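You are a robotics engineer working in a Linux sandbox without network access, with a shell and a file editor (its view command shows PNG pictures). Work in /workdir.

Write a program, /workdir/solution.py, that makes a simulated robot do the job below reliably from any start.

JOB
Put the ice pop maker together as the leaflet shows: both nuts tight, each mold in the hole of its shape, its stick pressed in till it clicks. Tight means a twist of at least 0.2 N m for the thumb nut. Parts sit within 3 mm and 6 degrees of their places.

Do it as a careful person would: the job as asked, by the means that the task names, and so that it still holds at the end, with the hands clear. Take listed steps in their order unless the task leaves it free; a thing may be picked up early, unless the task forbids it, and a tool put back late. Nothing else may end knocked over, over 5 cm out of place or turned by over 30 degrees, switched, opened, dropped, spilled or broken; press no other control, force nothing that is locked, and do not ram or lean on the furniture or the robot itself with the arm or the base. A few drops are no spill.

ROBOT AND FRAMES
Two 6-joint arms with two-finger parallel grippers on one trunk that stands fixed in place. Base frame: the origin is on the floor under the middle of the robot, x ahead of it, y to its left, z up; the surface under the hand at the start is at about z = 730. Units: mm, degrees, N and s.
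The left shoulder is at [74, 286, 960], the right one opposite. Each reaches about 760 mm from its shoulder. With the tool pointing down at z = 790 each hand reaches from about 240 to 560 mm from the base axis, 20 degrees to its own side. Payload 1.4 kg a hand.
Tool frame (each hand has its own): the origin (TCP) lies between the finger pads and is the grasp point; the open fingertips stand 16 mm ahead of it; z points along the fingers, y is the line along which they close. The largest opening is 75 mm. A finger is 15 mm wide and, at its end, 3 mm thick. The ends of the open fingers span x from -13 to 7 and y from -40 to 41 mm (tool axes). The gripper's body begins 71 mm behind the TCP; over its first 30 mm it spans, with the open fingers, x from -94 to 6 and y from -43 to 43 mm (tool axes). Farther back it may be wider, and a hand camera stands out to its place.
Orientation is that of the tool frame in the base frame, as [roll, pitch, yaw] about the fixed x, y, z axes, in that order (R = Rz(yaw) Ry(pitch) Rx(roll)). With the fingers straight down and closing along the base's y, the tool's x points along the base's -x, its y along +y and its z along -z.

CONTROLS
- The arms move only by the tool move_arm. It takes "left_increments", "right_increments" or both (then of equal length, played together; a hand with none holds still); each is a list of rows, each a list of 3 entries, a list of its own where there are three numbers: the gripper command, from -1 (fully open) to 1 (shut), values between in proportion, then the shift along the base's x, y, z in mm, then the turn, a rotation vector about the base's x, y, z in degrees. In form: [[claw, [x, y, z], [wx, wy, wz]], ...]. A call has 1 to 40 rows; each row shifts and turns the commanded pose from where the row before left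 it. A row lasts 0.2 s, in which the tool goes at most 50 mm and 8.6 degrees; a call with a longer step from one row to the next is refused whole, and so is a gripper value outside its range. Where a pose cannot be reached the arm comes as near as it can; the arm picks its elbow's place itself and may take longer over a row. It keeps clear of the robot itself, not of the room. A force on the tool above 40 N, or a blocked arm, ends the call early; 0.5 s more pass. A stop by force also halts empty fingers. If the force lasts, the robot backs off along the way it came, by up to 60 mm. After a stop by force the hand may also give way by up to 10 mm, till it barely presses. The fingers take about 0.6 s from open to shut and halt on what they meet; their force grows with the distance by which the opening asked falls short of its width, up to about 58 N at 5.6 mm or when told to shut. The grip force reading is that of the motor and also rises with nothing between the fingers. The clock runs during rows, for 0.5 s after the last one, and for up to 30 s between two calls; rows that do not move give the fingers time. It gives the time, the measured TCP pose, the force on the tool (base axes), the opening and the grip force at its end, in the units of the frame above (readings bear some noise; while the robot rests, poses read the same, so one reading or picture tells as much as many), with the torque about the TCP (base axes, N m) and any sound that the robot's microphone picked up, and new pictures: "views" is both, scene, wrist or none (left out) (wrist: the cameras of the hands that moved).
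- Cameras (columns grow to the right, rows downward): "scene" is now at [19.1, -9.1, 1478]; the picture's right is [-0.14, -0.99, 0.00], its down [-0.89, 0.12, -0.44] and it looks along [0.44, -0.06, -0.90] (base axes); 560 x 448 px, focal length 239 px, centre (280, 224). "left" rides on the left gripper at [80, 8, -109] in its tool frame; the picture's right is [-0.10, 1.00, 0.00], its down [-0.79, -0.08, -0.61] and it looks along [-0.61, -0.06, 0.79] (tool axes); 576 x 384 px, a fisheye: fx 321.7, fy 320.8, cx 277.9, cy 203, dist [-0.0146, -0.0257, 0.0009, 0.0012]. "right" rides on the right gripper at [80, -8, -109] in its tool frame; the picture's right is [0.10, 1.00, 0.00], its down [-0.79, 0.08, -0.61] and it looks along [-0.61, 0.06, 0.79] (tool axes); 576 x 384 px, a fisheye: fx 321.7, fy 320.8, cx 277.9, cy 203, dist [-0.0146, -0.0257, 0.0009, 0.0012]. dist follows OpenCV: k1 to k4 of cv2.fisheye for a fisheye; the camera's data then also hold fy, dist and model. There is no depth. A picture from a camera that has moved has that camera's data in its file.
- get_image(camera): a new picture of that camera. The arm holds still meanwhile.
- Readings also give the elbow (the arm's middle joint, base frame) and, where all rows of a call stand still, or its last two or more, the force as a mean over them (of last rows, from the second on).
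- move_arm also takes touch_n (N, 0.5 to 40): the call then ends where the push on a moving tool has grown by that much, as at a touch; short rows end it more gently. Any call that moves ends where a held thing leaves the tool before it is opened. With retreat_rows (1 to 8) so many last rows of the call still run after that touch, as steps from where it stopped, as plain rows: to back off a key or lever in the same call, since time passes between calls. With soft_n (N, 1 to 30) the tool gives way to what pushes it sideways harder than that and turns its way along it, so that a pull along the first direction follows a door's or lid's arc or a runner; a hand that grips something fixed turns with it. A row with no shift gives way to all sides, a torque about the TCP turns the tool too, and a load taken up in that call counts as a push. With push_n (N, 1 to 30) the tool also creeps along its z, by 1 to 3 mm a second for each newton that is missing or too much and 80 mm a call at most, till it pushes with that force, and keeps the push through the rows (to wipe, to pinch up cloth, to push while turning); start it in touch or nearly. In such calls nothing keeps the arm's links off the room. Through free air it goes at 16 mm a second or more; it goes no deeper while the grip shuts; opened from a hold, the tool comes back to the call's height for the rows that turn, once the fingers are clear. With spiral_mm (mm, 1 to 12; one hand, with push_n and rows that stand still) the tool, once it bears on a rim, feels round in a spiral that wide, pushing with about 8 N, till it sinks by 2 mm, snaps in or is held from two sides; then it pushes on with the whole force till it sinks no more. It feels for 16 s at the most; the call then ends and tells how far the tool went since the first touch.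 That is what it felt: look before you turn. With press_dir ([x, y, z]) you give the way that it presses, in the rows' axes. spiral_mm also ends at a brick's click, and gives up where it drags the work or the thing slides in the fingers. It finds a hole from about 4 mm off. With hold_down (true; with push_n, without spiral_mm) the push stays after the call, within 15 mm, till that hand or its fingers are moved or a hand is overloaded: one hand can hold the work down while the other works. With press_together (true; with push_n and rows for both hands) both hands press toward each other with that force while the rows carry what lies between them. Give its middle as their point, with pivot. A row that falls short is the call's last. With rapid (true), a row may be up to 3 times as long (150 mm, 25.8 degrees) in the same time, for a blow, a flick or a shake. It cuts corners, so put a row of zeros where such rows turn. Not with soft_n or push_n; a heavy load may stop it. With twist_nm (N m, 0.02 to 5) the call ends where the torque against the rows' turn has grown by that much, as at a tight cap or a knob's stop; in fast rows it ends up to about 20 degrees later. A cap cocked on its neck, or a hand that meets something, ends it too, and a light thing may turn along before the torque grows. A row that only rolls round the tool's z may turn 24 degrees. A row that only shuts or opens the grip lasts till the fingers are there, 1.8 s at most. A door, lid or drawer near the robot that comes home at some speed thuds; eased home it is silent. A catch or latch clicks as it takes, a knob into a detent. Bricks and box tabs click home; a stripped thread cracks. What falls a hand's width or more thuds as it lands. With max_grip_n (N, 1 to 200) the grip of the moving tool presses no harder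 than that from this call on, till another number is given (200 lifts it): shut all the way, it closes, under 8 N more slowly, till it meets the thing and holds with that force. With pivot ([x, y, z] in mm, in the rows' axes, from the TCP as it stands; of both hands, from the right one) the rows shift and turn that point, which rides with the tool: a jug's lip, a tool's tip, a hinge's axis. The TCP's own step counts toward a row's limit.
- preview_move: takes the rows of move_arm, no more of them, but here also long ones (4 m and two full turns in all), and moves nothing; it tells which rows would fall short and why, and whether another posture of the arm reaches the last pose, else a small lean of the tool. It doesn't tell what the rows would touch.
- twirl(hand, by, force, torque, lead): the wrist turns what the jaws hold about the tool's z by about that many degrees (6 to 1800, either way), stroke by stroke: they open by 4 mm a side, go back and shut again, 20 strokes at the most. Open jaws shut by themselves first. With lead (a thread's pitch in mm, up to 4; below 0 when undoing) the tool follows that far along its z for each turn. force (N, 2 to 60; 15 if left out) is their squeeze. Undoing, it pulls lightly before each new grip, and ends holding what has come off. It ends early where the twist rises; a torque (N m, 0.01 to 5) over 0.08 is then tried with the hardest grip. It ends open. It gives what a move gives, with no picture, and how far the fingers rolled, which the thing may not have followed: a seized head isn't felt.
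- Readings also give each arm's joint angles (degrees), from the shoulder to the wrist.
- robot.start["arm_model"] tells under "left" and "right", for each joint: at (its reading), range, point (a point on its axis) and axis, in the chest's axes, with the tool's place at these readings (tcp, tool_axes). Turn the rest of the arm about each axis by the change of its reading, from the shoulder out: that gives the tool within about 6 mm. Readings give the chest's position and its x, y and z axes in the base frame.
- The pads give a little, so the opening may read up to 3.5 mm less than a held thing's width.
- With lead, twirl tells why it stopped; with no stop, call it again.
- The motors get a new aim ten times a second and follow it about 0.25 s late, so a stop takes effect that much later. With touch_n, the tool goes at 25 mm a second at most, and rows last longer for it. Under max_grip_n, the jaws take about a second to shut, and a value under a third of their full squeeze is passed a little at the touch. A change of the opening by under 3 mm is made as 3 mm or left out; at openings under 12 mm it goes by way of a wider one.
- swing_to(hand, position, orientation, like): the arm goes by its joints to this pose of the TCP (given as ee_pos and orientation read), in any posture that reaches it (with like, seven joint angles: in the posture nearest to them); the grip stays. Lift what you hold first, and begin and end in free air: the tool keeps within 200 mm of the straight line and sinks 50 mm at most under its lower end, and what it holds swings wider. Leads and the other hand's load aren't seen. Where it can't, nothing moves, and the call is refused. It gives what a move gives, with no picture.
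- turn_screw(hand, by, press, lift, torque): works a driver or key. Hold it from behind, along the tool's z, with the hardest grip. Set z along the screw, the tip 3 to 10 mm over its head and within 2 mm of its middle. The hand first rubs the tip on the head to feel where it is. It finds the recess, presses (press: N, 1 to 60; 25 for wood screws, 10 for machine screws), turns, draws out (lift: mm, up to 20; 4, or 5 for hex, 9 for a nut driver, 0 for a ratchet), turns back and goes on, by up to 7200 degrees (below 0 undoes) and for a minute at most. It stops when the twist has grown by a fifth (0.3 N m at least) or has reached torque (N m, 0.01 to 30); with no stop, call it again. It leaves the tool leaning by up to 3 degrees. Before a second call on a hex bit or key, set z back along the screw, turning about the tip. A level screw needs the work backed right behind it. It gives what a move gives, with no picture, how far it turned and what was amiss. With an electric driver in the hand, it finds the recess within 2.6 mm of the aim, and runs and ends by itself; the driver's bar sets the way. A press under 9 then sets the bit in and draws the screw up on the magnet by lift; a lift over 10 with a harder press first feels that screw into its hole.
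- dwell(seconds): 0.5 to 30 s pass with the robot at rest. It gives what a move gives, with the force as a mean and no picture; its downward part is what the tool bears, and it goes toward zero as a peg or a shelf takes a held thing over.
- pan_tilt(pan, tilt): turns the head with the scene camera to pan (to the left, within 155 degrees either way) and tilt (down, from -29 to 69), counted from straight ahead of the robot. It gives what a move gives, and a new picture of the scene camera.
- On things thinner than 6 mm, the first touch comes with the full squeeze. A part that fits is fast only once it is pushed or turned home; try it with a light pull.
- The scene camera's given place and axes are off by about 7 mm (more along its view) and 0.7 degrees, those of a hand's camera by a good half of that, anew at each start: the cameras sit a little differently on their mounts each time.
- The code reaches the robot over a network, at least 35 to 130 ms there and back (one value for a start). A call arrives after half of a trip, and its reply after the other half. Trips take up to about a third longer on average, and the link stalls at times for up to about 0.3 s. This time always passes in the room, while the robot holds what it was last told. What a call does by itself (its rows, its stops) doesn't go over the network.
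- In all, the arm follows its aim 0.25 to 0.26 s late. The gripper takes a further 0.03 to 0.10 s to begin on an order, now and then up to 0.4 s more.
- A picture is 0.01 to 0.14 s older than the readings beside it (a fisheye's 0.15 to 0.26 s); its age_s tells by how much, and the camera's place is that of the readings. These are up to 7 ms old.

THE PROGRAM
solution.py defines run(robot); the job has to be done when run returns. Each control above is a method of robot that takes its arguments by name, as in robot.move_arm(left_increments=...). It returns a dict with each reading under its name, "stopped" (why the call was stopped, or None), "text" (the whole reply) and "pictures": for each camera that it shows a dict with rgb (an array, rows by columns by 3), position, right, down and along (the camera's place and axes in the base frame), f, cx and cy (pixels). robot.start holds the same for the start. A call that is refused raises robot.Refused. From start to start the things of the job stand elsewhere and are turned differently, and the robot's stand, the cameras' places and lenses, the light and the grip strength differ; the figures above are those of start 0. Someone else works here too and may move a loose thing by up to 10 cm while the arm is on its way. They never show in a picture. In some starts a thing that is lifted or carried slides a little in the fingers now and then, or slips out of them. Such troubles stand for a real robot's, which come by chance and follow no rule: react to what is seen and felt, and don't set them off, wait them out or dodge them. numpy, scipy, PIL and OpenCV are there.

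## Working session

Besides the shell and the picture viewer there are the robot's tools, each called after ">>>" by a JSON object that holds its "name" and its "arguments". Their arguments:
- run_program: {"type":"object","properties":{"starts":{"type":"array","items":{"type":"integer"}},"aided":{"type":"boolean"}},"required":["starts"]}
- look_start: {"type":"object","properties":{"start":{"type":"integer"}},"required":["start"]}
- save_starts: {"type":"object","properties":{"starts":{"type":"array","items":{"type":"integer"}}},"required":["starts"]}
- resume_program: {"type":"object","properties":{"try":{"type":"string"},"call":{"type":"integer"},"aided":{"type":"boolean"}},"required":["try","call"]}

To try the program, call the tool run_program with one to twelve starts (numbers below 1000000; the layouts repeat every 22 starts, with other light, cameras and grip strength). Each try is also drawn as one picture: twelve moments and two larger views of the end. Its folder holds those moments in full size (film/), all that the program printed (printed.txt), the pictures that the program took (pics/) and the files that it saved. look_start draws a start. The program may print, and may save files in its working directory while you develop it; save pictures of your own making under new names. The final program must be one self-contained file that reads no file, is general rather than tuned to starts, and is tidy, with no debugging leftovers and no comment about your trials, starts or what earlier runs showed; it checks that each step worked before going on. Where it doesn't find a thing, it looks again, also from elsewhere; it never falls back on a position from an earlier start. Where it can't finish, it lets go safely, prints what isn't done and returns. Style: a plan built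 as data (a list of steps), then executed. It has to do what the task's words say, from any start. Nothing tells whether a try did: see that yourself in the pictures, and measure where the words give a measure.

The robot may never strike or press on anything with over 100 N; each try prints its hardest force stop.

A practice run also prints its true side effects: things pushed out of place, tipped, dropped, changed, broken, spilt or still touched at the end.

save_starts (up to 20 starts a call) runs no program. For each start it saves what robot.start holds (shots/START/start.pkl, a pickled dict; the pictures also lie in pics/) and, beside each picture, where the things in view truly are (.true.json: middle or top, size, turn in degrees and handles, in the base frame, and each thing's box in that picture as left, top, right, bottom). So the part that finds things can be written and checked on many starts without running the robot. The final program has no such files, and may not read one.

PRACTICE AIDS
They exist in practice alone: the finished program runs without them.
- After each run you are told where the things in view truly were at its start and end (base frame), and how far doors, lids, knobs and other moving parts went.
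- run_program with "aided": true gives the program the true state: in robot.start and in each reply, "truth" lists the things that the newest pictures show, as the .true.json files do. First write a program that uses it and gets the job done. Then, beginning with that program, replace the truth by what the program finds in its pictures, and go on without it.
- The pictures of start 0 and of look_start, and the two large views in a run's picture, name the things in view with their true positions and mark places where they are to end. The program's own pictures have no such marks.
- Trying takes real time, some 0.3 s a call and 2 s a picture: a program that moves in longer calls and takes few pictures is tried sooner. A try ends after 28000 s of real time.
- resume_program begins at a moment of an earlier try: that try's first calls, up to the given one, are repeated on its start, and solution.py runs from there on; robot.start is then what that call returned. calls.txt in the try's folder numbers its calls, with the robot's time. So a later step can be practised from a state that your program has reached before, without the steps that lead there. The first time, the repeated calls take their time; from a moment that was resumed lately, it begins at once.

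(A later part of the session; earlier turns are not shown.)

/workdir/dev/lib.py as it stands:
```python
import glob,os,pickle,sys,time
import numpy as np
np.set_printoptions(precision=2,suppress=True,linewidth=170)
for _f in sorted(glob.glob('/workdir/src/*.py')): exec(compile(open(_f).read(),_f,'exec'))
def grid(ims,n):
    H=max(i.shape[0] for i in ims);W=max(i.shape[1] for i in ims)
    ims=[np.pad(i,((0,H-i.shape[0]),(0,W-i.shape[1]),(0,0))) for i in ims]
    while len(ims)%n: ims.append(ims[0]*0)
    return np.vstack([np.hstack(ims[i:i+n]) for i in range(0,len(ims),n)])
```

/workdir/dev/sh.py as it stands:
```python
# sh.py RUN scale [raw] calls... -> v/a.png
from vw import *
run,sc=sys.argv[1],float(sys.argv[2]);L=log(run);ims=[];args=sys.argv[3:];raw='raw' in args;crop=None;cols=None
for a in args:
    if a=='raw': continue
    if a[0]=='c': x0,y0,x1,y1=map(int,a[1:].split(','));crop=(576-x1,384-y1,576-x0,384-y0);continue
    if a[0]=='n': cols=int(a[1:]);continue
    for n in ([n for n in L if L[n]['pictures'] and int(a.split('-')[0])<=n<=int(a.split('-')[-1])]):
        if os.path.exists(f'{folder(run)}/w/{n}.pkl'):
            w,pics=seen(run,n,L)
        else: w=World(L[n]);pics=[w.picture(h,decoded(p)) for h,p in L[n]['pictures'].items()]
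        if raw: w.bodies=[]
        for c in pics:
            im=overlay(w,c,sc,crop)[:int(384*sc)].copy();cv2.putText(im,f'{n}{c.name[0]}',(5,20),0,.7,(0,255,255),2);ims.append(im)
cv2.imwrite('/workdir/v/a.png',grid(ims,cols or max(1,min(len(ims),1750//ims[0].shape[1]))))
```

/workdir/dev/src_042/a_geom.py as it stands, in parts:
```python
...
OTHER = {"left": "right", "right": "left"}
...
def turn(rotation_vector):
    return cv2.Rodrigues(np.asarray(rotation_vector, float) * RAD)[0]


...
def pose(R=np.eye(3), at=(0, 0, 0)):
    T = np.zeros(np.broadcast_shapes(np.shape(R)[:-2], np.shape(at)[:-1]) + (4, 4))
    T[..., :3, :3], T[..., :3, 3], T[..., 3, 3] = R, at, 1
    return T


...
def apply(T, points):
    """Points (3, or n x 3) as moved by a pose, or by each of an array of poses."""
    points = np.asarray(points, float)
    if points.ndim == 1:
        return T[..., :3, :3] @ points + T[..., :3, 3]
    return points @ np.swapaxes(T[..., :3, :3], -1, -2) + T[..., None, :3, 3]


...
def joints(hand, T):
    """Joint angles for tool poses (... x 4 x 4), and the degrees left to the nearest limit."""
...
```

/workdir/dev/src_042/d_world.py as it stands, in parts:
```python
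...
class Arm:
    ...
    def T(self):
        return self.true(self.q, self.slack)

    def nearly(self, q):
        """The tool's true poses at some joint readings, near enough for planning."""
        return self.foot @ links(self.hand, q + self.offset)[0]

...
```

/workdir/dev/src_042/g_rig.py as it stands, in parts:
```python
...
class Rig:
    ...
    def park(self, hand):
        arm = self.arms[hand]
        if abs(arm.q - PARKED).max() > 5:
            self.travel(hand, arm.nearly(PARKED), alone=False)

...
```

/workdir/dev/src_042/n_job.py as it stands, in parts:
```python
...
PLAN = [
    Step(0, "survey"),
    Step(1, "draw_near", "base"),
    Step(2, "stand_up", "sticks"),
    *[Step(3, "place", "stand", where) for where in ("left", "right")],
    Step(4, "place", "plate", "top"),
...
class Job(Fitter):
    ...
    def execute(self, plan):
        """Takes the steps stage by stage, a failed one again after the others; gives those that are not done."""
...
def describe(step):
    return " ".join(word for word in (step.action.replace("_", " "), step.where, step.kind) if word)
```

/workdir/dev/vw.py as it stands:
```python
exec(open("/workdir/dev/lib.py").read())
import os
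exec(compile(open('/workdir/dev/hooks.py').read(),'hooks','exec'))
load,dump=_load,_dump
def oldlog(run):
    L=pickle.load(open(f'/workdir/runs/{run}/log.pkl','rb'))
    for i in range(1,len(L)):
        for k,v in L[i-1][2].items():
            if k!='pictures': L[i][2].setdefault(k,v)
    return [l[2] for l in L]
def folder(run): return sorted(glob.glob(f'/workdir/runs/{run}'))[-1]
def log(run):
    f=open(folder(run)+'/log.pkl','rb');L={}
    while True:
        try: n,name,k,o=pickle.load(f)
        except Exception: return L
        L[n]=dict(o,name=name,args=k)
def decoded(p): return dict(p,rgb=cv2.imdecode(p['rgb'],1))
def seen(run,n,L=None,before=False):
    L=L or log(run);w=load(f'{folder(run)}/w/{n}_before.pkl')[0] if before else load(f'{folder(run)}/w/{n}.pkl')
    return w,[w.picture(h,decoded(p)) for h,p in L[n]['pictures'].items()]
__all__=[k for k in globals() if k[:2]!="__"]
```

```bash
cd /workdir/dev; cat > t120.py <<'EOF'
# carries: least distance of the load from the table's edges, and greatest height
from dry import *
import dry
class D(Dry):
    def travel(s,hand,T,alone=True):
        arm=s.arms[hand]
        if not arm.load: return super().travel(hand,T,alone)
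        if alone: s.park(OTHER[hand])
        pts=[];old=s.robot.move_arm
        def mv(**k):
            Tc=s.robot.T[hand]
            for c,d,w in k.get(hand+'_increments',[]):
                Tc=pose(turn(w)@Tc[:3,:3],Tc[:3,3]+d);pts.append(apply(arm.nearly(joints(hand,Tc)[0])@arm.load.grip,arm.load.shape.centre))
            return old(**k)
        s.robot.move_arm=mv
        try: super().travel(hand,T,False)
        finally: s.robot.move_arm=old
        p=np.array(pts);e=p[:,0]-s.world.table[0,0]
        print(f'CARRY {arm.load.kind:13s} n{len(p):3d} edge {e[0]:4.0f} {e.min():4.0f} {e[-1]:4.0f} near{(e<70).sum():3d} z {p[0,2]:4.0f} {p[:,2].max():4.0f} {p[-1,2]:4.0f} y {p[:,1].min():5.0f} {p[:,1].max():5.0f}',file=sys.stderr)
for n in sys.argv[1:]:
    w=load(f'worlds/{n}.pkl');job=D(w);job.name=n;job.done=[];print('layout',n,w.table.round().tolist(),flush=True)
    left=job.execute(PLAN);print('  LEFT',[describe(s) for s in left][:6],flush=True)
EOF
export OMP_NUM_THREADS=1 OPENBLAS_NUM_THREADS=1; (python3 t120.py 13 > /tmp/c13.txt 2>&1 &) ; python3 t120.py 0 > /tmp/c0.txt 2>&1; sleep 20; cat /tmp/c13.txt /tmp/c0.txt; grep -n "table" ../src/*.py | head -40
```

```text
layout 13 [[263.0, -585.0], [672.0, 487.0]]
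CARRY stand         n 29 edge  225  162  164 near  0 z  813  951  824 y  -442    60
CARRY stand         n 21 edge  318  163  163 near  0 z  813  937  822 y  -445  -178
CARRY plate         n 21 edge  221  163  163 near  0 z  841  880  865 y   -60   337
CARRY nut           n 31 edge  159  150  164 near  0 z  775  890  861 y  -469  -178
CARRY nut           n 35 edge  108  108  162 near  0 z  827  886  866 y  -401     8
CARRY nut           n 10 edge  162  162  165 near  0 z  863  870  861 y     6    61
CARRY round mold    n 23 edge  156  149  207 near  0 z  815  923  884 y  -127   134
CARRY square mold   n 18 edge  219  187  205 near  0 z  814  914  886 y   -61   209
CARRY flat mold     n 19 edge  311  204  204 near  0 z  812  932  885 y     5   208
CARRY round mold    n 14 edge  125   51  120 near  4 z  814  894  886 y     6   210
CARRY square mold   n 19 edge  222  120  121 near  0 z  814  918  885 y   -59   183
CARRY flat mold     n 19 edge  311  117  117 near  0 z  812  966  885 y  -127   140
CARRY round stick   n 31 edge  222  203  207 near  0 z  871  930  911 y  -272  -123
CARRY square stick  n 16 edge  300  206  206 near  0 z  873  948  911 y  -345   -58
CARRY flat stick    n 31 edge  223  116  205 near  0 z  871  985  912 y  -342    11
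CARRY round stick   n 14 edge   26    5  125 near  9 z  823  940  940 y  -214   -20
CARRY round stick   n 21 edge  129  120  120 near  0 z  941  968  912 y   -18    18
CARRY square stick  n 30 edge   50   39   80 near 16 z  785  958  889 y  -321   100
CARRY square stick  n 33 edge   80   59  123 near 15 z  888  962  913 y   -69    97
CARRY flat stick    n 12 edge  292  120  120 near  0 z  872  930  910 y  -268  -125
  LEFT []
layout 0 [[172.0, -590.0], [584.0, 492.0]]
CARRY stand         n 32 edge  310  264  267 near  0 z  813  927  824 y  -441    64
CARRY stand         n 20 edge  218  217  267 near  0 z  822  901  824 y  -441  -172
CARRY plate         n 21 edge  214  202  266 near  0 z  844  892  866 y   -56   321
CARRY nut           n 37 edge   80   80  268 near  0 z  779  881  862 y  -450  -170
CARRY nut           n 44 edge   74   68  268 near  2 z  779  913  866 y  -296    23
CARRY nut           n  9 edge  260  209  269 near  0 z  863  881  861 y    22    64
CARRY round mold    n 19 edge  127  117  310 near  0 z  815  916  884 y  -124   143
CARRY square mold   n 24 edge  217  216  311 near  0 z  816  923  884 y   -56   148
CARRY flat mold     n 19 edge  308  308  311 near  0 z  811  937  886 y    12   151
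CARRY round mold    n 14 edge  129  129  224 near  0 z  813  908  887 y    11   208
CARRY square mold   n 22 edge  217  210  224 near  0 z  813  914  886 y   -55   233
CARRY flat mold     n 28 edge  307  224  226 near  0 z  813  944  887 y  -121   211
CARRY round stick   n 29 edge  253  202  202 near  0 z  826 1033 1033 y  -427   -51
CARRY round stick   n  9 edge  209  209  310 near  0 z 1031 1031  914 y  -120   -57
CARRY square stick  n 38 edge  293  250  309 near  0 z  878  965  912 y  -343   -50
CARRY flat stick    n 15 edge  298  298  310 near  0 z  872  951  912 y  -265    15
CARRY round stick   n 31 edge   70   58  275 near  6 z  828 1051 1042 y  -411   -35
CARRY round stick   n 25 edge  277  173  222 near  0 z 1037 1037  912 y  -141    12
  plug near round stick: rw44t5c6.4A over lw11t90c0.7 >roun t15 Plt20 (32s) | 
CARRY square stick  n 20 edge   33   33  166 near  2 z  788 1027 1027 y  -235   125
CARRY square stick  n 33 edge  170  151  223 near  0 z 1029 1041  911 y   -54   127
CARRY flat stick    n 46 edge  149  149  285 near  0 z  785 1019  968 y  -511    14
CARRY flat stick    n 35 edge  287  153  153 near  0 z  967  970  892 y    16   129
CARRY flat stick    n 25 edge  154  144  223 near  0 z  896  972  912 y  -128   102
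  LEFT []
../src/d_world.py:135:        self.table, self.floor = np.array([[150.0, -700], [800, 700]]), TABLE
../src/d_world.py:391:        """Allows that the assembly has slid on the table, and rocked on its stands."""
../src/e_find.py:21:    def __init__(self, picture, table):
../src/e_find.py:29:        self.off_table = self.whole(((ground[:, :2] < table[0]) | (ground[:, :2] > table[1])).any(1))
../src/e_find.py:34:            brown = (self.off_table == 0) & self.open & (smooth[..., 0] > 1.3 * smooth[..., 2])
../src/e_find.py:60:            areas = np.bincount(patches.ravel(), (self.pixel_area * (1 + 20 * self.off_table)).ravel())
../src/e_find.py:63:            unexplained[colour] *= 1 - self.off_table * (self.whole(self.owner == "") > 0)
../src/e_find.py:78:        self.sheets = [Sheet(picture, world.table) for picture in pictures]
../src/h_survey.py:1:# ------------------------------------------------------------------ the survey of the table
../src/h_survey.py:12:    """Finds the things on the table, and finds them again."""
../src/h_survey.py:16:        """Keeps the arms so far over the table, clear of things that are not yet found."""
../src/h_survey.py:50:        world.table = np.array([rack[:2] - (190, 240), board[:2] + (200, 240)])
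../src/h_survey.py:59:        """The corners of the room over the table within reach of a point."""
../src/h_survey.py:60:        low, high = self.world.table
../src/h_survey.py:126:        """Pictures of a stretch of the table from several sides."""
../src/h_survey.py:163:        """Finds again whatever is in doubt, and searches the whole table for what is missing."""
../src/j_planner.py:7:# or along the table by a "nudge".
../src/j_planner.py:186:        R, near = Rotation.random(5000, CHANCE).as_matrix(), max(self.world.table[0, 0] + 60, 310)
../src/j_planner.py:209:        """Poses at which the part can rest free on the table, a board or the rack; without leans, as it is held."""
../src/j_planner.py:218:        spots = spots[(cdist(spots, apply(rack.T, RACK_HOLES)).min(1) > 16) & (spots[:, 0] > world.table[0, 0] + 40)]
../src/j_planner.py:339:        """A leg that pushes a part, which no hand can take, along the table to a better place."""
../src/j_planner.py:340:        goals, edge = [], self.world.table[0, 0] + 10 + self.body.shape.radius
../src/k_seats.py:13:    """Of some points in a thing's frame, the one that lies most to a side of the table."""
../src/l_handling.py:8:    """The least room that a thing has while it slides along the table by so much."""
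../src/l_handling.py:182:        """Slides the base or the rack along the table by a socket near a point, with what rides on it."""
../src/l_handling.py:216:        cargo, by = self.cargo(rack), (world.table[0, 0] + 70 - rack.T[0, 3]) * X
../src/n_job.py:27:        farthest_pull = min(self.world.table[0, 0] + 70 - base.T[0, 3], 0)
```

```bash
cd /workdir/dev; grep -n "flat stick\|round stick\|attempt" ../runs/040_start54/out.txt | cut -c1-170 | head -40; cat calls.py | head -30; cat ../src/b_things.py | head -120
```

```text
12:  [26] adopt -> round stick [ 314.9 -356.   799.4] z[-0.01  0.    1.  ] x[ 0.02 -1.    0.  ] sup 0.79/384
13:  [26] adopt -> round stick [ 390.3 -281.1  799.2] z[-0.01 -0.    1.  ] x[0.01 1.   0.  ] sup 0.78/318
16:  [26] adopt -> flat stick [ 390.1 -356.2  799.2] z[-0.01  0.    1.  ] x[ 0.  1. -0.] sup 0.77/393
17:  [26] adopt -> flat stick [ 465.5 -281.2  799.1] z[-0. -0.  1.] x[0. 1. 0.] sup 0.77/436
116:== [522] t=1053.0 cpu=100 plug far round stick #0
117:  [522] pinch round stick at [ 315. -356.  799.] right w11 z82 t15 c0.1 exit [ 0.  0. 70.]
125:  [572] drive -> round stick depth 17 force 25 clicked True
138:== [620] t=1233.8 cpu=129 plug far flat stick #0
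139:  [620] pinch flat stick at [ 390. -356.  799.] right w11 z82 t30 c0.3 exit [ 0.  0. 70.]
143:  [658] drive -> flat stick depth 36 force 20 clicked False
145:  [674] drive -> flat stick depth 19 force 20 clicked True
148:== [678] t=1323.3 cpu=135 plug near round stick #0
149:  [678] pinch round stick at [ 390. -281.  799.] right w11 z82 t30 c0.3 exit [ 0.  0. 70.]
151:  [689] low ['round mold 0.00/39', 'round stick 0.00/49?']
152:plug near round stick, attempt 1: the round stick is not where it was
153:  [689] find_again round stick [ 483.7 -121.2  844. ] z[-0.01  0.07  1.  ] x[-0.03  1.   -0.07] sup 0.00/49
154:  [694] low ['round stick 0.00/13?']
155:  [696] low ['round stick 0.00/15?']
156:  [698] low ['round stick 0.00/11?']
169:== [746] t=1497.0 cpu=181 plug near round stick #1
172:plug near round stick, attempt 2: the round mold is not where it was
178:  [757] adopt -> round stick [ 544.  -154.6  768.4] z[ 0.34  0.91 -0.24] x[ 0.64 -0.04  0.77] sup 0.47/62
180:  [757] lay_aside round stick [ 429.2 -175.4  931.2] z[ 0.28 -0.46  0.84] x[ 0.39 -0.75 -0.54] sup 0.78/87
185:  [772] low ['round stick 0.25/36']
187:  [782] low ['round stick 0.18/45']
189:place far round mold, attempt 2: the round mold is caught on its way out
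192:  [802] low ['round mold 0.77/62?', 'round stick 0.13/65']
193:  [804] low ['round mold 0.82/71?', 'round stick 0.14/48']
196:  [806] low ['round stick 0.23/42']
198:  [815] low ['round stick 0.03/55']
215:  [900] low ['stand 0.01/30', 'round stick 0.00/55?']
216:  [902] low ['round mold 0.21/80', 'round stick 0.00/45?']
217:place far round mold, attempt 3: the round stick is not where it was
218:  [902] find_again round stick [ 544.1 -154.6  768.4] z[ 0.34  0.91 -0.24] x[ 0.64 -0.04  0.77] sup 0.00/45
219:  [908] low ['round mold 0.19/93', 'round stick 0.00/90?']
220:  [910] low ['round mold 0.16/76', 'round stick 0.00/42?']
221:  [912] low ['round mold 0.31/99', 'round stick 0.00/24?']
222:  [912] adopt -> round stick [ 480.4 -129.7  833.5] z[-0.  0.  1.] x[-1.   -0.08 -0.  ] sup 0.79/199
226:place far round mold, attempt 4: the round mold is not where it was
233:== [924] t=1974.1 cpu=351 plug far round stick #1
# calls.py RUN a-b : brief of calls
from vw import *
L=log(sys.argv[1]);a,b=map(int,(sys.argv[2].split('-')*2)[:2])
for n in L:
    if a<=n<=b:
        o=L[n];k=o['args']
        for h in HANDS:
            r=k.get(h+'_increments')
            if r: print(n,h[0],len(r),'c%.2f'%r[-1][0],'d',np.sum([x[1] for x in r],0).round(1),'w',np.sum([x[2] for x in r],0).round(1),'->',o[h+'_ee_pos'],'F',o[h+'_wrist_force'],'op',o[h+'_gripper_width'],'P' if o['pictures'] else '',o.get('heard') or '',(o.get('stopped') or '')[:30])
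# ------------------------------------------------------------------ the things and the robot

TABLE = 730.0
FORMS = {"round": ("red", 40, 40, 20), "square": ("yellow", 36, 36, 8), "flat": ("green", 48, 26, 8)}
HOLES = [(form, side * np.array([x, 43.0, 0])) for form, x in (("round", 66), ("square", 0), ("flat", -66))
         for side in (1, -1)]
STUD_X, SOCKET_FLOOR, SOCKET_TOP, STAND_TOP, STUD_TOP, PLATE_TOP = 118.0, 20.0, 35.0, 71.0, 88.0, 5.0
COLLAR, MOLD_TOP, PLUG, CAP, NUT_TOP = 72.2, 89.0, 55.4, 62.4, 18.5
BOARD_TOP, RACK_TOP = 8.0, 71.4
RACK_HOLES = [np.array([x, y, RACK_TOP]) for x in (-75, 0, 75) for y in (15, 90)]


def section(form, grown, z, centre=(0, 0)):
    length, width, radius = FORMS[form][1:]
    return ring(length + 2 * grown, width + 2 * grown, radius + grown, z, centre)


def loft(form, *levels):
    return np.vstack([section(form, grown, z) for grown, z in levels])


def mold_shape(form):
    solids = [loft(form, (-4.6, 0), (0, COLLAR)), loft(form, (0, COLLAR), (0, MOLD_TOP)),
              loft(form, (4, COLLAR), (4, COLLAR + 2.7))]
    return Shape(FORMS[form][0], solids, rims=[section(form, -2.1, MOLD_TOP)])


def stick_shape(form):
    outline = [(7.6, CAP + 4)] + [(2.8 + 7.8 * math.cos(a), 99.9 + 7.8 * math.sin(a))
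                                  for a in np.linspace(0, math.pi / 2, 5)]
    handle = np.vstack([block((-x, x), (-5.5, 5.5), (z,)) for x, z in outline])
    plug = loft(form, (-4.7, PLUG), (-3, PLUG + 2.5), (-3, CAP))
    return Shape(FORMS[form][0], [slab(10, 3, 0, PLUG), plug, loft(form, (2, CAP), (2, CAP + 4)), handle])


def plate_shape():
    return Shape("white", [slab(272, 154, 0, PLATE_TOP, 12), slab(47, 11, PLATE_TOP, 22.5)],
                 rims=[ring(6.8, 6.8, 3.4, PLATE_TOP, (x, 0)) for x in (STUD_X, -STUD_X)],
                 holes=[section(form, 0.5, PLATE_TOP, at) for form, at in HOLES], step=4)


def base_shape():
    body = [ring(280 - 2 * inset, 160 - 2 * inset, max(7 - inset, 0.5), z)
            for inset, low in ((0, 9), (1.2, 4.5), (4.5, 1.2), (9, 0)) for z in (low, 22.5 - low)]
    sockets = [(x, 0) for x in (STUD_X, -STUD_X)]
    return Shape("sky", [np.vstack(body)] + [slab(21, 65, 22.5, SOCKET_TOP, 0, at) for at in sockets],
                 rims=[ring(14, 58, 0, SOCKET_TOP, at) for at in sockets])


def rack_shape():
    solids = [slab(288.5, 269, 0, BOARD_TOP), block((-110, 110), (-20, 125), (RACK_TOP - 4.5, RACK_TOP))]
    solids += [block((102 * end, 110 * end), (-20, 125), (BOARD_TOP, RACK_TOP - 4.5)) for end in (1, -1)]
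    solids += [slab(66.8, 22.5, BOARD_TOP, 20.4, 0, (x, -80)) for x in (0, 95)]
    return Shape("wood", solids, rims=[ring(14.6, 14.6, 7.3, RACK_TOP, at) for at in RACK_HOLES], step=5)


SHAPES = {
    "base": base_shape(),
    "plate": plate_shape(),
    "rack": rack_shape(),
    "board": Shape("wood", [slab(288.5, 278.5, 0, BOARD_TOP)]
                   + [slab(10, 120, BOARD_TOP, 20, 0, (x, 65)) for x in (100, -100)], step=5),
    "leaflet": Shape("white", [np.vstack([block((0, 4), (-210, 210), (2,)), block((157, 161), (-210, 210), (260,))])],
                     step=10),
    "platform": Shape("dark", [block((-80, 162), (-432, 432), (794, 859))], step=10,
                      fitted=lambda points: (points[:, 0] > 161) & (abs(points[:, 1]) < 400)),
    "stand": Shape("white", [slab(12.1, 56, 0, STAND_TOP), slab(5, 5, STAND_TOP, STUD_TOP, 2.5)]),
    "nut": Shape("blue", [slab(25, 25, 0, NUT_TOP, 12.5)]),
    **{form + " mold": mold_shape(form) for form in FORMS},
    **{form + " stick": stick_shape(form) for form in FORMS},
}
FIXTURES = ("leaflet", "platform")
PARTS = [kind for kind in SHAPES if kind not in ("base", "rack", "board", "plate", *FIXTURES)]
SHAPES["assembly"] = Shape("white", [slab(272, 154, 22, 96, 12), slab(184, 130, 96, 158, 12)], step=8)


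def finger_shape(side):
    """A finger in the tool's frame, its pad in the plane y = 0."""
    levels = [block(xs, (side * inner, side * outer), (z,)) for z, xs, inner, outer in (
        (15.5, (-4.5, 5.8), 0, 2.6), (12.5, (-8.5, 5.9), 0, 3.3), (-7.6, (-23, 5.1), 0, 7.2),
        (-33, (-53.2, 7), 3.1, 14.8), (-47, (-85, 7.5), 4, 21), (-66, (-94, 8), 4, 23))]
    return Shape("dark", [np.vstack(pair) for pair in zip(levels, levels[1:])], step=1.5)


ARM_BALL, UPPER_BALLS = 44.0, 10
FINGERS = {side: finger_shape(side) for side in (1, -1)}
PALM = Shape("dark", [block((-94, 6), (-44, 44), (-84, -58)), block((-94, -74), (-20, 20), (-106, -84)),
                      slab(60, 60, -170, -84, 30, (-44, 0))], step=8)
CAMERA = Shape("dark", [block((62, 96), (-25, 25), (-134, -99)), block((-20, 62), (-16, 16), (-128, -108))], step=8)
MAST = Shape("dark", [slab(80, 80, 860, 1500, 40, (-26, 0))], step=50)


def arm_balls(hand, q):
    """The centres of balls that fill an arm, each of radius ARM_BALL."""
    _, points, axes = links(hand, q)
    foot, shoulder, elbow, bend, wrist, _ = np.moveaxis(points, -2, 0)
    along = unit(bend - elbow)
    knuckle = elbow + 58 * np.cross(along, axes[..., 1, :]) + 14 * along
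    spans = ((foot - 60 * Z, shoulder, 2), (shoulder, elbow, 8), (elbow, knuckle, 2), (knuckle, bend, 8),
             (bend, wrist, 3), (wrist, wrist - 63 * SIDE[hand] * axes[..., 4, :], 3))
    return np.concatenate([np.linspace(a, b, count, axis=-2) for a, b, count in spans], -2)
```

```bash
cd /workdir/dev; python3 calls.py 040_start54 640-680 | cut -c1-170; python3 sh.py 040_start54 0.75 n3 620-690
```

```text
640 r 1 c1.00 d [0. 0. 0.] w [0. 0. 0.] -> [479.1, 10.0, 919.7] F [-0.4, 0.4, -0.1] op 11.0 P  
641 r 3 c1.00 d [-1.7  2.3 -5.9] w [-0.6 -0.   0.5] -> [477.9, 11.1, 915.1] F [-1.8, -1.0, -0.1] op 11.0   
642 r 3 c1.00 d [ 0.  0. -4.] w [0. 0. 0.] -> [477.5, 11.3, 911.3] F [0.9, -0.2, 0.4] op 11.0   
643 r 3 c1.00 d [ 0.   0.  -3.8] w [ 0. -0.  0.] -> [478.0, 11.1, 910.5] F [2.7, 0.8, 3.7] op 11.0   
644 r 4 c1.00 d [ -6.4  -4.  -10.8] w [-1.4  1.9 -0.1] -> [477.5, 10.8, 909.8] F [1.2, 0.0, 4.4] op 11.0   
645 r 4 c1.00 d [ -6.6  -4.2 -10.3] w [-1.4  1.9 -0.1] -> [476.3, 10.9, 908.7] F [-3.0, -1.8, 4.1] op 11.0   
646 r 4 c1.00 d [ -6.8  -4.3 -10.3] w [-1.5  1.9 -0.1] -> [475.8, 11.3, 907.2] F [1.7, 0.7, 8.1] op 11.0   
647 r 4 c1.00 d [ -7.   -4.5 -10.4] w [-1.5  1.9 -0.1] -> [475.2, 10.9, 906.3] F [0.3, -0.5, 8.8] op 11.0   
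648 r 4 c1.00 d [-7.2 -4.6 -9.4] w [-1.5  1.9 -0.1] -> [474.3, 10.2, 900.0] F [1.4, -0.1, 10.1] op 11.0   
649 r 4 c1.00 d [6.7 4.3 2.1] w [ 1.5 -1.9  0.1] -> [475.3, 11.1, 900.2] F [1.2, -0.3, 9.7] op 11.0   
650 r 4 c1.00 d [-7.2 -4.6 -8.3] w [-1.5  1.9 -0.1] -> [474.5, 11.0, 899.6] F [1.5, 0.7, 11.9] op 11.0   
651 r 4 c1.00 d [-7.4 -4.8 -8.7] w [-1.5  1.9 -0.1] -> [473.7, 10.4, 897.9] F [1.0, -0.2, 13.3] op 11.0   
652 r 4 c1.00 d [-7.7 -5.  -9.4] w [-1.5  1.9 -0. ] -> [473.2, 10.3, 897.2] F [2.3, 0.3, 16.4] op 11.0   
653 r 4 c1.00 d [-7.7 -5.1 -7.9] w [-1.5  1.9 -0. ] -> [473.1, 10.2, 896.6] F [3.1, 0.4, 17.6] op 11.0   
654 r 4 c1.00 d [-7.8 -5.1 -7.4] w [-1.5  1.9 -0. ] -> [471.5, 9.4, 894.4] F [2.3, 0.0, 18.5] op 11.0   
655 r 4 c1.00 d [-8.2 -5.4 -8.6] w [-1.5  1.9 -0. ] -> [472.0, 9.9, 893.1] F [0.9, -1.6, 20.4] op 11.0   
656 r 4 c1.00 d [-8.1 -5.4 -7.3] w [-1.5  1.9 -0. ] -> [472.5, 9.9, 886.1] F [3.2, 1.2, 20.2] op 11.0   
657 r 4 c1.00 d [ 6.6  4.4 -0.9] w [ 1.5 -1.8  0. ] -> [472.6, 9.7, 878.2] F [3.1, 0.4, 18.5] op 11.0   
658 r 7 c1.00 d [74.8 48.4 78.3] w [ 14.7 -18.8   0.6] -> [478.6, 10.1, 882.7] F [-3.1, -0.9, 1.5] op 11.0   
659 r 1 c1.00 d [0. 0. 0.] w [0. 0. 0.] -> [478.6, 10.2, 882.9] F [-0.7, -0.6, 3.0] op 11.0 P  
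660 r 2 c1.00 d [ 4.3 -0.9  1.9] w [ 1.1  2.5 -0.7] -> [481.4, 9.0, 883.2] F [-4.5, -3.0, -0.2] op 11.0   
661 r 2 c1.00 d [-0.1  1.4 -0.5] w [ 0.3 -0.1  0.6] -> [481.4, 9.3, 883.2] F [-1.7, -1.3, 1.1] op 11.0   
662 r 3 c1.00 d [ 0.  0. -4.] w [0. 0. 0.] -> [481.7, 9.7, 882.6] F [-1.2, -1.0, 2.6] op 11.0   
663 r 4 c1.00 d [ -6.5  -4.2 -10.5] w [-1.5  1.8 -0.1] -> [482.1, 10.3, 881.3] F [-1.2, -0.1, 4.4] op 11.0   
664 r 4 c1.00 d [ -6.8  -4.4 -10.9] w [-1.5  1.8 -0.1] -> [481.8, 10.6, 880.5] F [2.2, 0.6, 7.3] op 11.0   
665 r 4 c1.00 d [ -7.   -4.6 -10. ] w [-1.5  1.8 -0.1] -> [481.7, 10.4, 879.9] F [2.1, 0.3, 9.3] op 11.0   
666 r 4 c1.00 d [-7.1 -4.7 -9.4] w [-1.5  1.8 -0.1] -> [481.2, 10.0, 879.5] F [2.2, -0.1, 12.2] op 11.0   
667 r 4 c1.00 d [-7.3 -4.8 -8.9] w [-1.5  1.8 -0.1] -> [480.4, 9.8, 878.6] F [2.7, 0.1, 13.6] op 11.0   
668 r 4 c1.00 d [-7.5 -5.  -9. ] w [-1.5  1.8 -0. ] -> [479.5, 9.5, 877.9] F [1.9, 0.0, 14.1] op 11.0   
669 r 4 c1.00 d [-7.6 -5.1 -8.4] w [-1.5  1.8 -0. ] -> [479.5, 9.2, 877.0] F [-0.1, -1.2, 15.8] op 11.0   
670 r 4 c1.00 d [-7.7 -5.2 -8.2] w [-1.5  1.8 -0. ] -> [479.0, 9.2, 876.4] F [1.6, -1.5, 17.8] op 11.0   
671 r 4 c1.00 d [-7.8 -5.3 -7.5] w [-1.5  1.8 -0. ] -> [477.9, 8.6, 874.1] F [2.6, -1.3, 20.7] op 11.0   
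672 r 4 c1.00 d [-8.2 -5.6 -8.8] w [-1.5  1.8  0. ] -> [477.5, 8.8, 869.1] F [3.2, 0.7, 21.0] op 11.0   
673 r 3 c1.00 d [-0.9 -0.6 -4.9] w [-0.  0.  0.] -> [476.5, 9.2, 864.2] F [3.8, -0.3, 21.5] op 11.0  snap 
674 r 8 c1.00 d [74.3 49.4 81.5] w [ 14.9 -17.9   0.5] -> [482.0, 10.4, 871.9] F [-2.0, -2.3, 2.8] op 11.0   
675 r 5 c1.00 d [ 0.   0.  10.2] w [0. 0. 0.] -> [480.8, 14.1, 877.3] F [-1.5, -0.9, -0.1] op 11.0   
676 r 2 c0.41 d [0. 0. 0.] w [0. 0. 0.] -> [481.4, 13.6, 871.8] F [-1.6, -1.3, 0.7] op 22.0   
677 r 9 c0.41 d [  6.4 -27.   49.1] w [ 0.4 -0.6 -0.1] -> [487.4, -14.0, 911.7] F [-1.3, -0.1, -0.6] op 22.0   
678 r 1 c0.41 d [0. 0. 0.] w [0. 0. 0.] -> [487.4, -14.0, 911.7] F [-1.0, -0.7, -1.1] op 22.0 P  
679 r 19 c0.09 d [ -95.9 -298.5  -28.4] w [-3.6 -2.1 -1.6] -> [391.9, -311.5, 890.8] F [1.3, 0.6, 0.9] op 34.1   
680 r 1 c0.09 d [0. 0. 0.] w [0. 0. 0.] -> [391.8, -311.5, 890.8] F [0.6, 0.7, 0.6] op 34.1 P  
```

View /workdir/v/a.png

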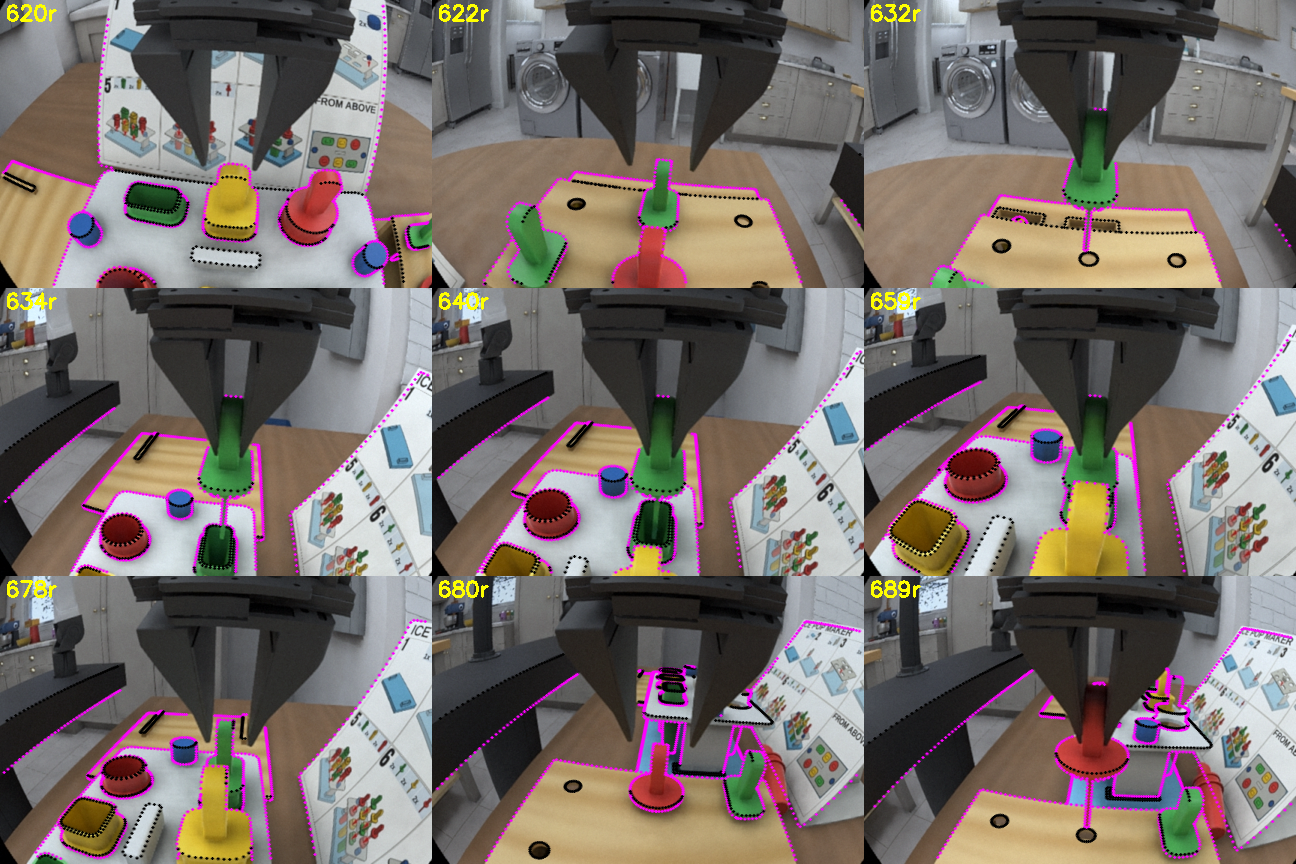

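```bash
cd /workdir/dev; cat ../runs/042_start107/pics/1009_left.json | cut -c1-400; echo; wc -l ../runs/040_start54/calls.txt; sed -n '655,660p' ../runs/040_start54/calls.txt; python3 - <<'EOF'
from vw import *
L=log('040_start54')
print(len(L),[(n,L[n]['time']) for n in range(655,661)])
print(L[657].keys())
EOF
ls ../runs/040_start54/pics | grep png | tr '\n' ' ' | cut -c1-100; cat hooks.py | head -90; grep -n pan_tilt ../runs/042_start107/calls.txt | head -30 | tr '\n' ';'; ls ../runs/042_start107/pics | grep scene.png | sort -n | tr '\n' ' '
```

```text
{"position": [511.6, 181.8, 932.2], "right": [0.9877, -0.1426, 0.0643], "down": [-0.1113, -0.3519, 0.9294], "along": [-0.1099, -0.9251, -0.3635], "f": 321.7, "cx": 277.9, "cy": 203.0, "fy": 320.8, "dist": [-0.0146, -0.0257, 0.0009, 0.0012], "model": "fisheye", "age_s": 0.2}

1140 ../runs/040_start54/calls.txt
655 1291.2 s move_arm
656 1292.6 s move_arm
657 1294.0 s move_arm
658 1295.9 s move_arm
659 1296.7 s move_arm
660 1297.9 s move_arm
1141 [(655, 1291.2), (656, 1292.6), (657, 1294.0), (658, 1295.9), (659, 1296.7), (660, 1297.9)]
dict_keys(['stopped', 'text', 'time', 'left_ee_pos', 'left_orientation', 'left_wrist_force', 'left_mean force', 'left_torque', 'left_gripper_width', 'left_grip_force', 'left_joint angles', 'left_elbow', 'right_ee_pos', 'right_orientation', 'right_wrist_force', 'right_mean force', 'right_torque', 'right_gripper_width', 'right_grip_force', 'right_joint angles', 'right_elbow', "right joints allow a turn about the tool's z of", 'chest position', 'chest axes', 'head pan, tilt', 'truth', 'pictures', 'name', 'args'])
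000_left.png 000_right.png 000_scene.png 006_scene.png 009_left.png 012_left.png 014_left.png 018_le
# ---- development hooks (not part of the final program)
import pickle as _pickle, time as _time, io as _io, os as _os, traceback as _tb
np.set_printoptions(precision=2,suppress=True,linewidth=170)
_NAMED={**{'S:'+k:v for k,v in SHAPES.items()}}
class _P(_pickle.Pickler):
    def persistent_id(s,o):
        if isinstance(o,type) and globals().get(o.__name__) is o and o.__module__==World.__module__: return 'C:'+o.__name__
        if isinstance(o,Shape): return [k for k,v in _NAMED.items() if v is o][0]
        if isinstance(o,_Robot): return 'R'
    def reducer_override(s,o):
        t=type(o)
        if globals().get(t.__name__) is t and t.__module__==World.__module__ and not isinstance(o,(Shape,tuple)):
            return object.__new__,(t,),o.__dict__
        return NotImplemented
class _U(_pickle.Unpickler):
    def persistent_load(s,k): return None if k=='R' else globals()[k[2:]] if k[0]=='C' else _NAMED[k]
def _dump(o,f):
    d=o.__dict__.get('done') if isinstance(o,Job) else None
    if d: o.done=[PLAN.index(x) for x in d]
    _P(open(f,'wb')).dump(o)
    if d: o.done=d
def _load(f):
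    o=_U(open(f,'rb')).load()
    if isinstance(o,Job): o.done=[PLAN[i] for i in o.done]
    for w in (o,getattr(o,'world',0),o[0] if isinstance(o,tuple) else 0):
        for b in getattr(w,'bodies',()): b.__dict__.setdefault('clicked',False);b.__dict__.setdefault('goal',None);b.__dict__.setdefault('alarms',0)
    return o
class _Robot:
    def __init__(s,r,n=0):
        s.r=r;s.start=r.start;s.Refused=r.Refused;s.n=n;s.f=open('log.pkl','wb');s.put('start',{},r.start);s.t=0
    def put(s,name,k,o):
        o=dict(o);o['pictures']={c:dict(p,rgb=cv2.imencode('.png',p['rgb'])[1]) for c,p in (o.get('pictures') or {}).items()}
        _pickle.dump((s.n,name,k,o),s.f);s.f.flush()
    def __getattr__(s,name):
        def f(**k):
            o=getattr(s.r,name)(**k);s.n+=1;s.put(name,k,o);s.t=o.get('time',s.t)
            if o.get('stopped'): print(f'  [{s.n}] stopped:',o['stopped'])
            if o.get('heard'): print(f'  [{s.n}] heard:',o['heard'],[o.get(h+'_wrist_force') for h in HANDS if h+'_increments' in k])
            for key in o:
                if 'out of reach' in key: print(f'  [{s.n}]',key,o[key])
            return o
        return f
def brief(b): return f'{b.kind} {b.centre.round(1)} z{b.T[:3,2].round(2)} x{b.T[:3,0].round(2)} sup {b.support:.2f}/{b.evidence:.0f}'
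def overlay(w,c,sc=1.5,crop=None):
    im=cv2.resize(c.rgb[...,::-1].clip(0,255).astype(np.uint8),None,fx=sc,fy=sc,interpolation=cv2.INTER_CUBIC)
    for b in w.bodies:
        e=Edges(c,b.shape,b.T,[(o.shape,o.T) for o in w.bodies if o is not b])
        for u,k in zip((c.pixels(apply(b.T,b.shape.points[e.index]))+.5)*sc-.5,e.by_colour): cv2.circle(im,tuple((u*16).astype(int).tolist()),14,(255,0,255) if k else (0,0,0),-1,cv2.LINE_AA,4)
    if crop is not None: im=im[int(crop[1]*sc):int(crop[3]*sc),int(crop[0]*sc):int(crop[2]*sc)]
    return im[::-1,::-1].copy() if c.name!='scene' else im
_look=Rig.look
def _look2(self,hand,wary=False):
    _os.makedirs('w',exist_ok=True)
    pic=self.snap(hand);_dump((self.world,{}),f'w/{self.robot.n}_before.pkl')
    self.snap=lambda h:pic
    try: r=_look(self,hand,wary)
    finally: del self.snap
    _dump(self.world,f'w/{self.robot.n}.pkl')
    low=[f'{b.kind} {b.support:.2f}/{b.evidence:.0f}{"?" if b.doubted else ""}' for b in self.world.bodies if b.doubted or b.support<.35 and b.evidence>(25 if b.kind in PARTS else 150)]
    if low: print(f'  [{self.robot.n}] low',low)
    return r
Rig.look=_look2
def _tilt(T): return round(math.degrees(math.acos(np.clip(-T[2,2],-1,1))))
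def _trace(cls,name,before=None,after=None):
    f=getattr(cls,name)
    def g(s,*a,**k):
        if before: print(f'  [{s.robot.n}] {name}',before(s,*a,**k))
        r=f(s,*a,**k)
        if after: print(f'  [{s.robot.n}] {name} ->',after(s,r,*a,**k))
        return r
    setattr(cls,name,g)
def _hold(b,h): return f'{b.kind} at {b.centre.round()} {h.hand} w{h.width:.0f} z{apply(h.T,PAD)[2]:.0f} t{_tilt(b.T@h.T)} c{h.cost:.1f}{" askew" if h.askew else ""} exit {h.exit and np.round(h.exit[-1])}'
_trace(Job,'pinch',lambda s,b,h:_hold(b,h),lambda s,r,b,h:f'opening {s.arms[h.hand].opening}')
_trace(Job,'take',None,lambda s,r,b,h:f'sup {b.support:.2f}/{b.evidence:.0f} off plan {np.concatenate(gap(invert(h.T),b.grip)).round(1)}')
_trace(Job,'hand_over',lambda s,b,l:apply(l.T,b.shape.centre).round(),lambda s,r,b,l:f'sup {b.support:.2f}/{b.evidence:.0f} off plan {np.concatenate(gap(invert(l.next.T),b.grip)).round(1)}')
_trace(Job,'put_down',lambda s,b,T:f'{b.kind} {T[:3,3].round()} {T[:3,2].round(1)}',lambda s,r,b,T:brief(b))
_trace(Job,'insert',lambda s,b,seat,T:f't{_tilt(seat.parent.T@T@invert(b.grip))}',lambda s,r,b,seat,T:np.round(misfit(b,seat),1))
_trace(Job,'set_in',None,lambda s,r,b,seat,T:f'{np.round(misfit(b,seat),1)} sup {b.support:.2f}/{b.evidence:.0f}')
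_trace(Job,'feel_for',None,lambda s,r,b,z:f'{b.centre[2]-z:.1f} {s.reply[b.arm.hand+"_wrist_force"]}')
_trace(Job,'drive',None,lambda s,r,b,h,w,d,f:f'{b.kind} depth {d:.0f} force {r} clicked {b.clicked}')
_trace(Job,'wedge_on',lambda s,b,seat:np.round(misfit(b,seat),1),lambda s,r,b,seat:np.round(misfit(b,seat),1))
_trace(Job,'nudge',lambda s,b,h:_hold(b,h))
_trace(Job,'lay_aside',lambda s,b:brief(b))
_trace(Job,'find_again',lambda s,b:brief(b))
_trace(Job,'adopt',None,lambda s,r,*a:brief(r)+(f' bore {r.bore:.1f}' if r.kind=='nut' else ''))
_trace(Job,'drag',lambda s,b,k,by,*a:by,lambda s,r,b,*a:brief(b))
_trace(Job,'pressing',None,lambda s,r,b,si,f:f'{r[0]} t{_tilt(b.T@r[1])} w{r[2]}')
_trace(Job,'press_home',None,lambda s,r,b,seat:f'{np.round(misfit(b,seat),1)}')
_trace(Job,'tighten',lambda s,h,st,p:f'sweep {len(p)}',lambda s,r,*a:r)
_attempt=Job.attempt
5:5 10.0 s pan_tilt;972:972 1971.2 s pan_tilt;982:982 1996.3 s pan_tilt;992:992 2020.9 s pan_tilt;1019:1019 2094.5 s pan_tilt;1064:1064 2224.6 s pan_tilt;1080:1080 2278.6 s pan_tilt;1104:1104 2341.4 s pan_tilt;1128:1128 2415.5 s pan_tilt;1152:1152 2475.5 s pan_tilt;1176:1176 2542.7 s pan_tilt;1200:1200 2613.8 s pan_tilt;1233:1233 2719.7 s pan_tilt;1258:1258 2782.8 s pan_tilt;1283:1283 2853.9 s pan_tilt;1308:1308 2913.8 s pan_tilt;1333:1333 2988.6 s pan_tilt;1358:1358 3051.5 s pan_tilt;1383:1383 3120.1 s pan_tilt;1408:1408 3177.1 s pan_tilt;1433:1433 3247.4 s pan_tilt;1458:1458 3310.2 s pan_tilt;1483:1483 3380.7 s pan_tilt;1508:1508 3441.2 s pan_tilt;1533:1533 3509.6 s pan_tilt;1558:1558 3568.7 s pan_tilt;1583:1583 3640.4 s pan_tilt;1608:1608 3704.6 s pan_tilt;1633:1633 3773.1 s pan_tilt;1658:1658 3839.0 s pan_tilt;000_scene.png 006_scene.png 1033_scene.png 1043_scene.png 1053_scene.png 1080_scene.png 1126_scene.png 1142_scene.png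 1166_scene.png 1190_scene.png 1214_scene.png 1238_scene.png 1262_scene.png 1295_scene.png 1320_scene.png 1345_scene.png 1370_scene.png 1395_scene.png 1420_scene.png 1445_scene.png 1470_scene.png 1495_scene.png 1520_scene.png 1545_scene.png 1570_scene.png 1595_scene.png 1620_scene.png 1645_scene.png 1670_scene.png 1695_scene.png 1720_scene.png 1745_scene.png 1770_scene.png 1795_scene.png 1820_scene.png 1845_scene.png 1870_scene.png 1895_scene.png 1920_scene.png 1945_scene.png 1970_scene.png 1995_scene.png 2020_scene.png 2045_scene.png 2070_scene.png 2095_scene.png 2120_scene.png 
```

```bash
cd /workdir; cat > dev/p30.py <<'EOF'
import pickle, time, numpy as np
def calls():
    out={};f=open('/workdir/runs/040_start54/log.pkl','rb')
    while True:
        try: n,name,k,o=pickle.load(f)
        except EOFError: return out
        if 630<=n<=680: out[n]=(name,k,o['time'])
        if n>680: return out
def show(n,o):
    t=o.get('truth') or []
    print(n,o['time'],o['right_ee_pos'],o['right_wrist_force'],o.get('heard') or '')
    return t
def run(robot):
    C=calls();t0=robot.start['time']
    first=min(C,key=lambda n:abs(C[n][2]-t0));log={}
    print('first',first)
    for n in range(first+1,679):
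        name,k,t=C[n]
        o=getattr(robot,name)(**dict(k,views='scene'))
        log[n]=show(n,o)
    pickle.dump(log,open('truth.pkl','wb'))
EOF
cp dev/p30.py solution.py
```

```text
(no output)
```

>>> {"name": "resume_program", "arguments": {"try": "040_start54", "call": 655, "aided": true}}

```text
start 54: the program ran to its end; ended at 1323 s after 23 calls; force stops 0; side effects: none; picture: runs/043_start54/film.png
truly, at the start (base frame, mm): freezer base middle [440.0, -65.0, 747.0], turned -90.0 degrees; end stand middle [390.0, -450.0, 782.0], turned -90.0 degrees; end stand middle [485.0, -450.0, 782.0], turned -90.0 degrees; mold plate middle [390.0, 310.0, 761.0], turned 0.0 degrees; round mold middle [300.0, 200.0, 782.0], turned 0.0 degrees; round mold middle [300.0, 138.0, 782.0], turned 0.0 degrees; square mold middle [390.0, 200.0, 782.0], turned 0.0 degrees; square mold middle [390.0, 138.0, 782.0], turned 0.0 degrees; flat mold middle [480.0, 200.0, 782.0], turned 0.0 degrees; flat mold middle [480.0, 138.0, 782.0], turned 0.0 degrees; thumb nut middle [260.0, -410.0, 747.0], turned 58.0 degrees; thumb nut middle [324.0, -456.0, 747.0], turned 147.0 degrees; round pop stick middle [390.0, -280.0, 800.0], turned -90.0 degrees; round pop stick middle [315.0, -355.0, 800.0], turned -90.0 degrees; square pop stick middle [467.0, -402.0, 760.0], turned -32.0 degrees; square pop stick middle [315.0, -280.0, 800.0], turned -90.0 degrees
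truly, at the end (base frame, mm): freezer base middle [435.0, -63.0, 747.0], turned -89.0 degrees; end stand middle [432.0, 55.0, 794.0], turned -89.0 degrees; end stand middle [438.0, -181.0, 794.0], turned -89.0 degrees; mold plate middle [435.0, -63.0, 831.0], turned -88.0 degrees; round mold middle [390.0, 1.0, 797.0], turned -51.0 degrees; round mold middle [479.0, -128.0, 797.0], turned -25.0 degrees; square mold middle [392.0, -64.0, 797.0], turned 1.0 degrees; square mold middle [477.0, -62.0, 797.0], turned 3.0 degrees; flat mold middle [476.0, 4.0, 797.0], turned -88.0 degrees; flat mold middle [394.0, -131.0, 797.0], turned -88.0 degrees; thumb nut middle [438.0, -181.0, 834.0], turned -98.0 degrees; thumb nut middle [432.0, 55.0, 834.0], turned 107.0 degrees; round pop stick middle [390.0, -280.0, 800.0], turned -90.0 degrees; round pop stick middle [479.0, -128.0, 834.0], turned 96.0 degrees; square pop stick middle [477.0, -62.0, 834.0], turned -87.0 degrees; flat pop stick middle [465.0, -280.0, 800.0], turned -90.0 degrees
first 655
656 1292.6 [472.0, 9.9, 886.6] [2.6, -0.3, 20.9] 
657 1294.0 [471.8, 9.6, 879.0] [4.1, 0.2, 19.4] 
658 1296.0 [477.9, 10.6, 883.6] [-2.9, -0.6, 1.8] 
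659 1296.8 [477.9, 10.6, 883.6] [-1.3, -0.6, 2.1] 
660 1297.8 [481.9, 8.7, 883.7] [-5.0, -2.2, -1.2] 
661 1298.8 [481.7, 9.2, 883.8] [-2.6, -2.2, 0.8] 
662 1300.0 [482.1, 9.7, 883.1] [-2.0, -0.9, 2.1] 
663 1301.4 [482.2, 10.0, 881.9] [-1.1, -2.2, 4.9] 
664 1302.8 [481.6, 10.4, 881.0] [-2.2, -2.6, 5.9] 
665 1304.2 [481.2, 10.6, 880.5] [0.0, -1.3, 8.9] 
666 1305.6 [480.8, 10.3, 880.2] [0.4, 0.3, 9.4] 
667 1307.0 [480.3, 9.8, 879.3] [2.1, -0.2, 13.3] 
668 1308.4 [479.6, 9.5, 878.6] [3.3, 0.0, 15.5] 
669 1309.8 [479.1, 9.4, 877.8] [1.3, -2.5, 16.2] 
670 1311.2 [479.3, 9.4, 873.6] [2.1, -0.9, 16.8] 
671 1312.6 [477.5, 9.5, 867.5] [2.6, 1.1, 16.9] 
672 1314.0 [476.7, 9.2, 864.5] [1.7, -1.2, 19.6] snap
673 1315.2 [476.3, 9.1, 864.2] [3.1, 0.1, 23.2] 
674 1317.4 [483.3, 9.6, 872.3] [4.4, 1.8, 5.6] 
675 1319.0 [481.8, 10.5, 872.7] [-1.7, -1.2, 0.4] 
676 1320.2 [482.2, 10.7, 870.5] [-1.5, -1.7, -0.3] 
677 1322.6 [487.1, -13.5, 911.6] [-0.9, 0.2, -0.3] 
678 1323.3 [487.1, -13.5, 911.7] [-0.4, 0.0, 0.0]
```

```bash
cd /workdir; cp dev/clean_042.py solution.py; python3 - <<'EOF'
import pickle
L=pickle.load(open('runs/043_start54/truth.pkl','rb'))
t=L[656]; print(type(t), t[0] if isinstance(t,list) else list(t.items())[:1])
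EOF
```

```text
<class 'list'> {'name': 'freezer base', 'centre': [435.0, -63.0, 747.0], 'size': [280.0, 160.0, 35.0], 'yaw': -89.0, 'tilt': 0, 'foot_top_z': [730.0, 765.0]}
```

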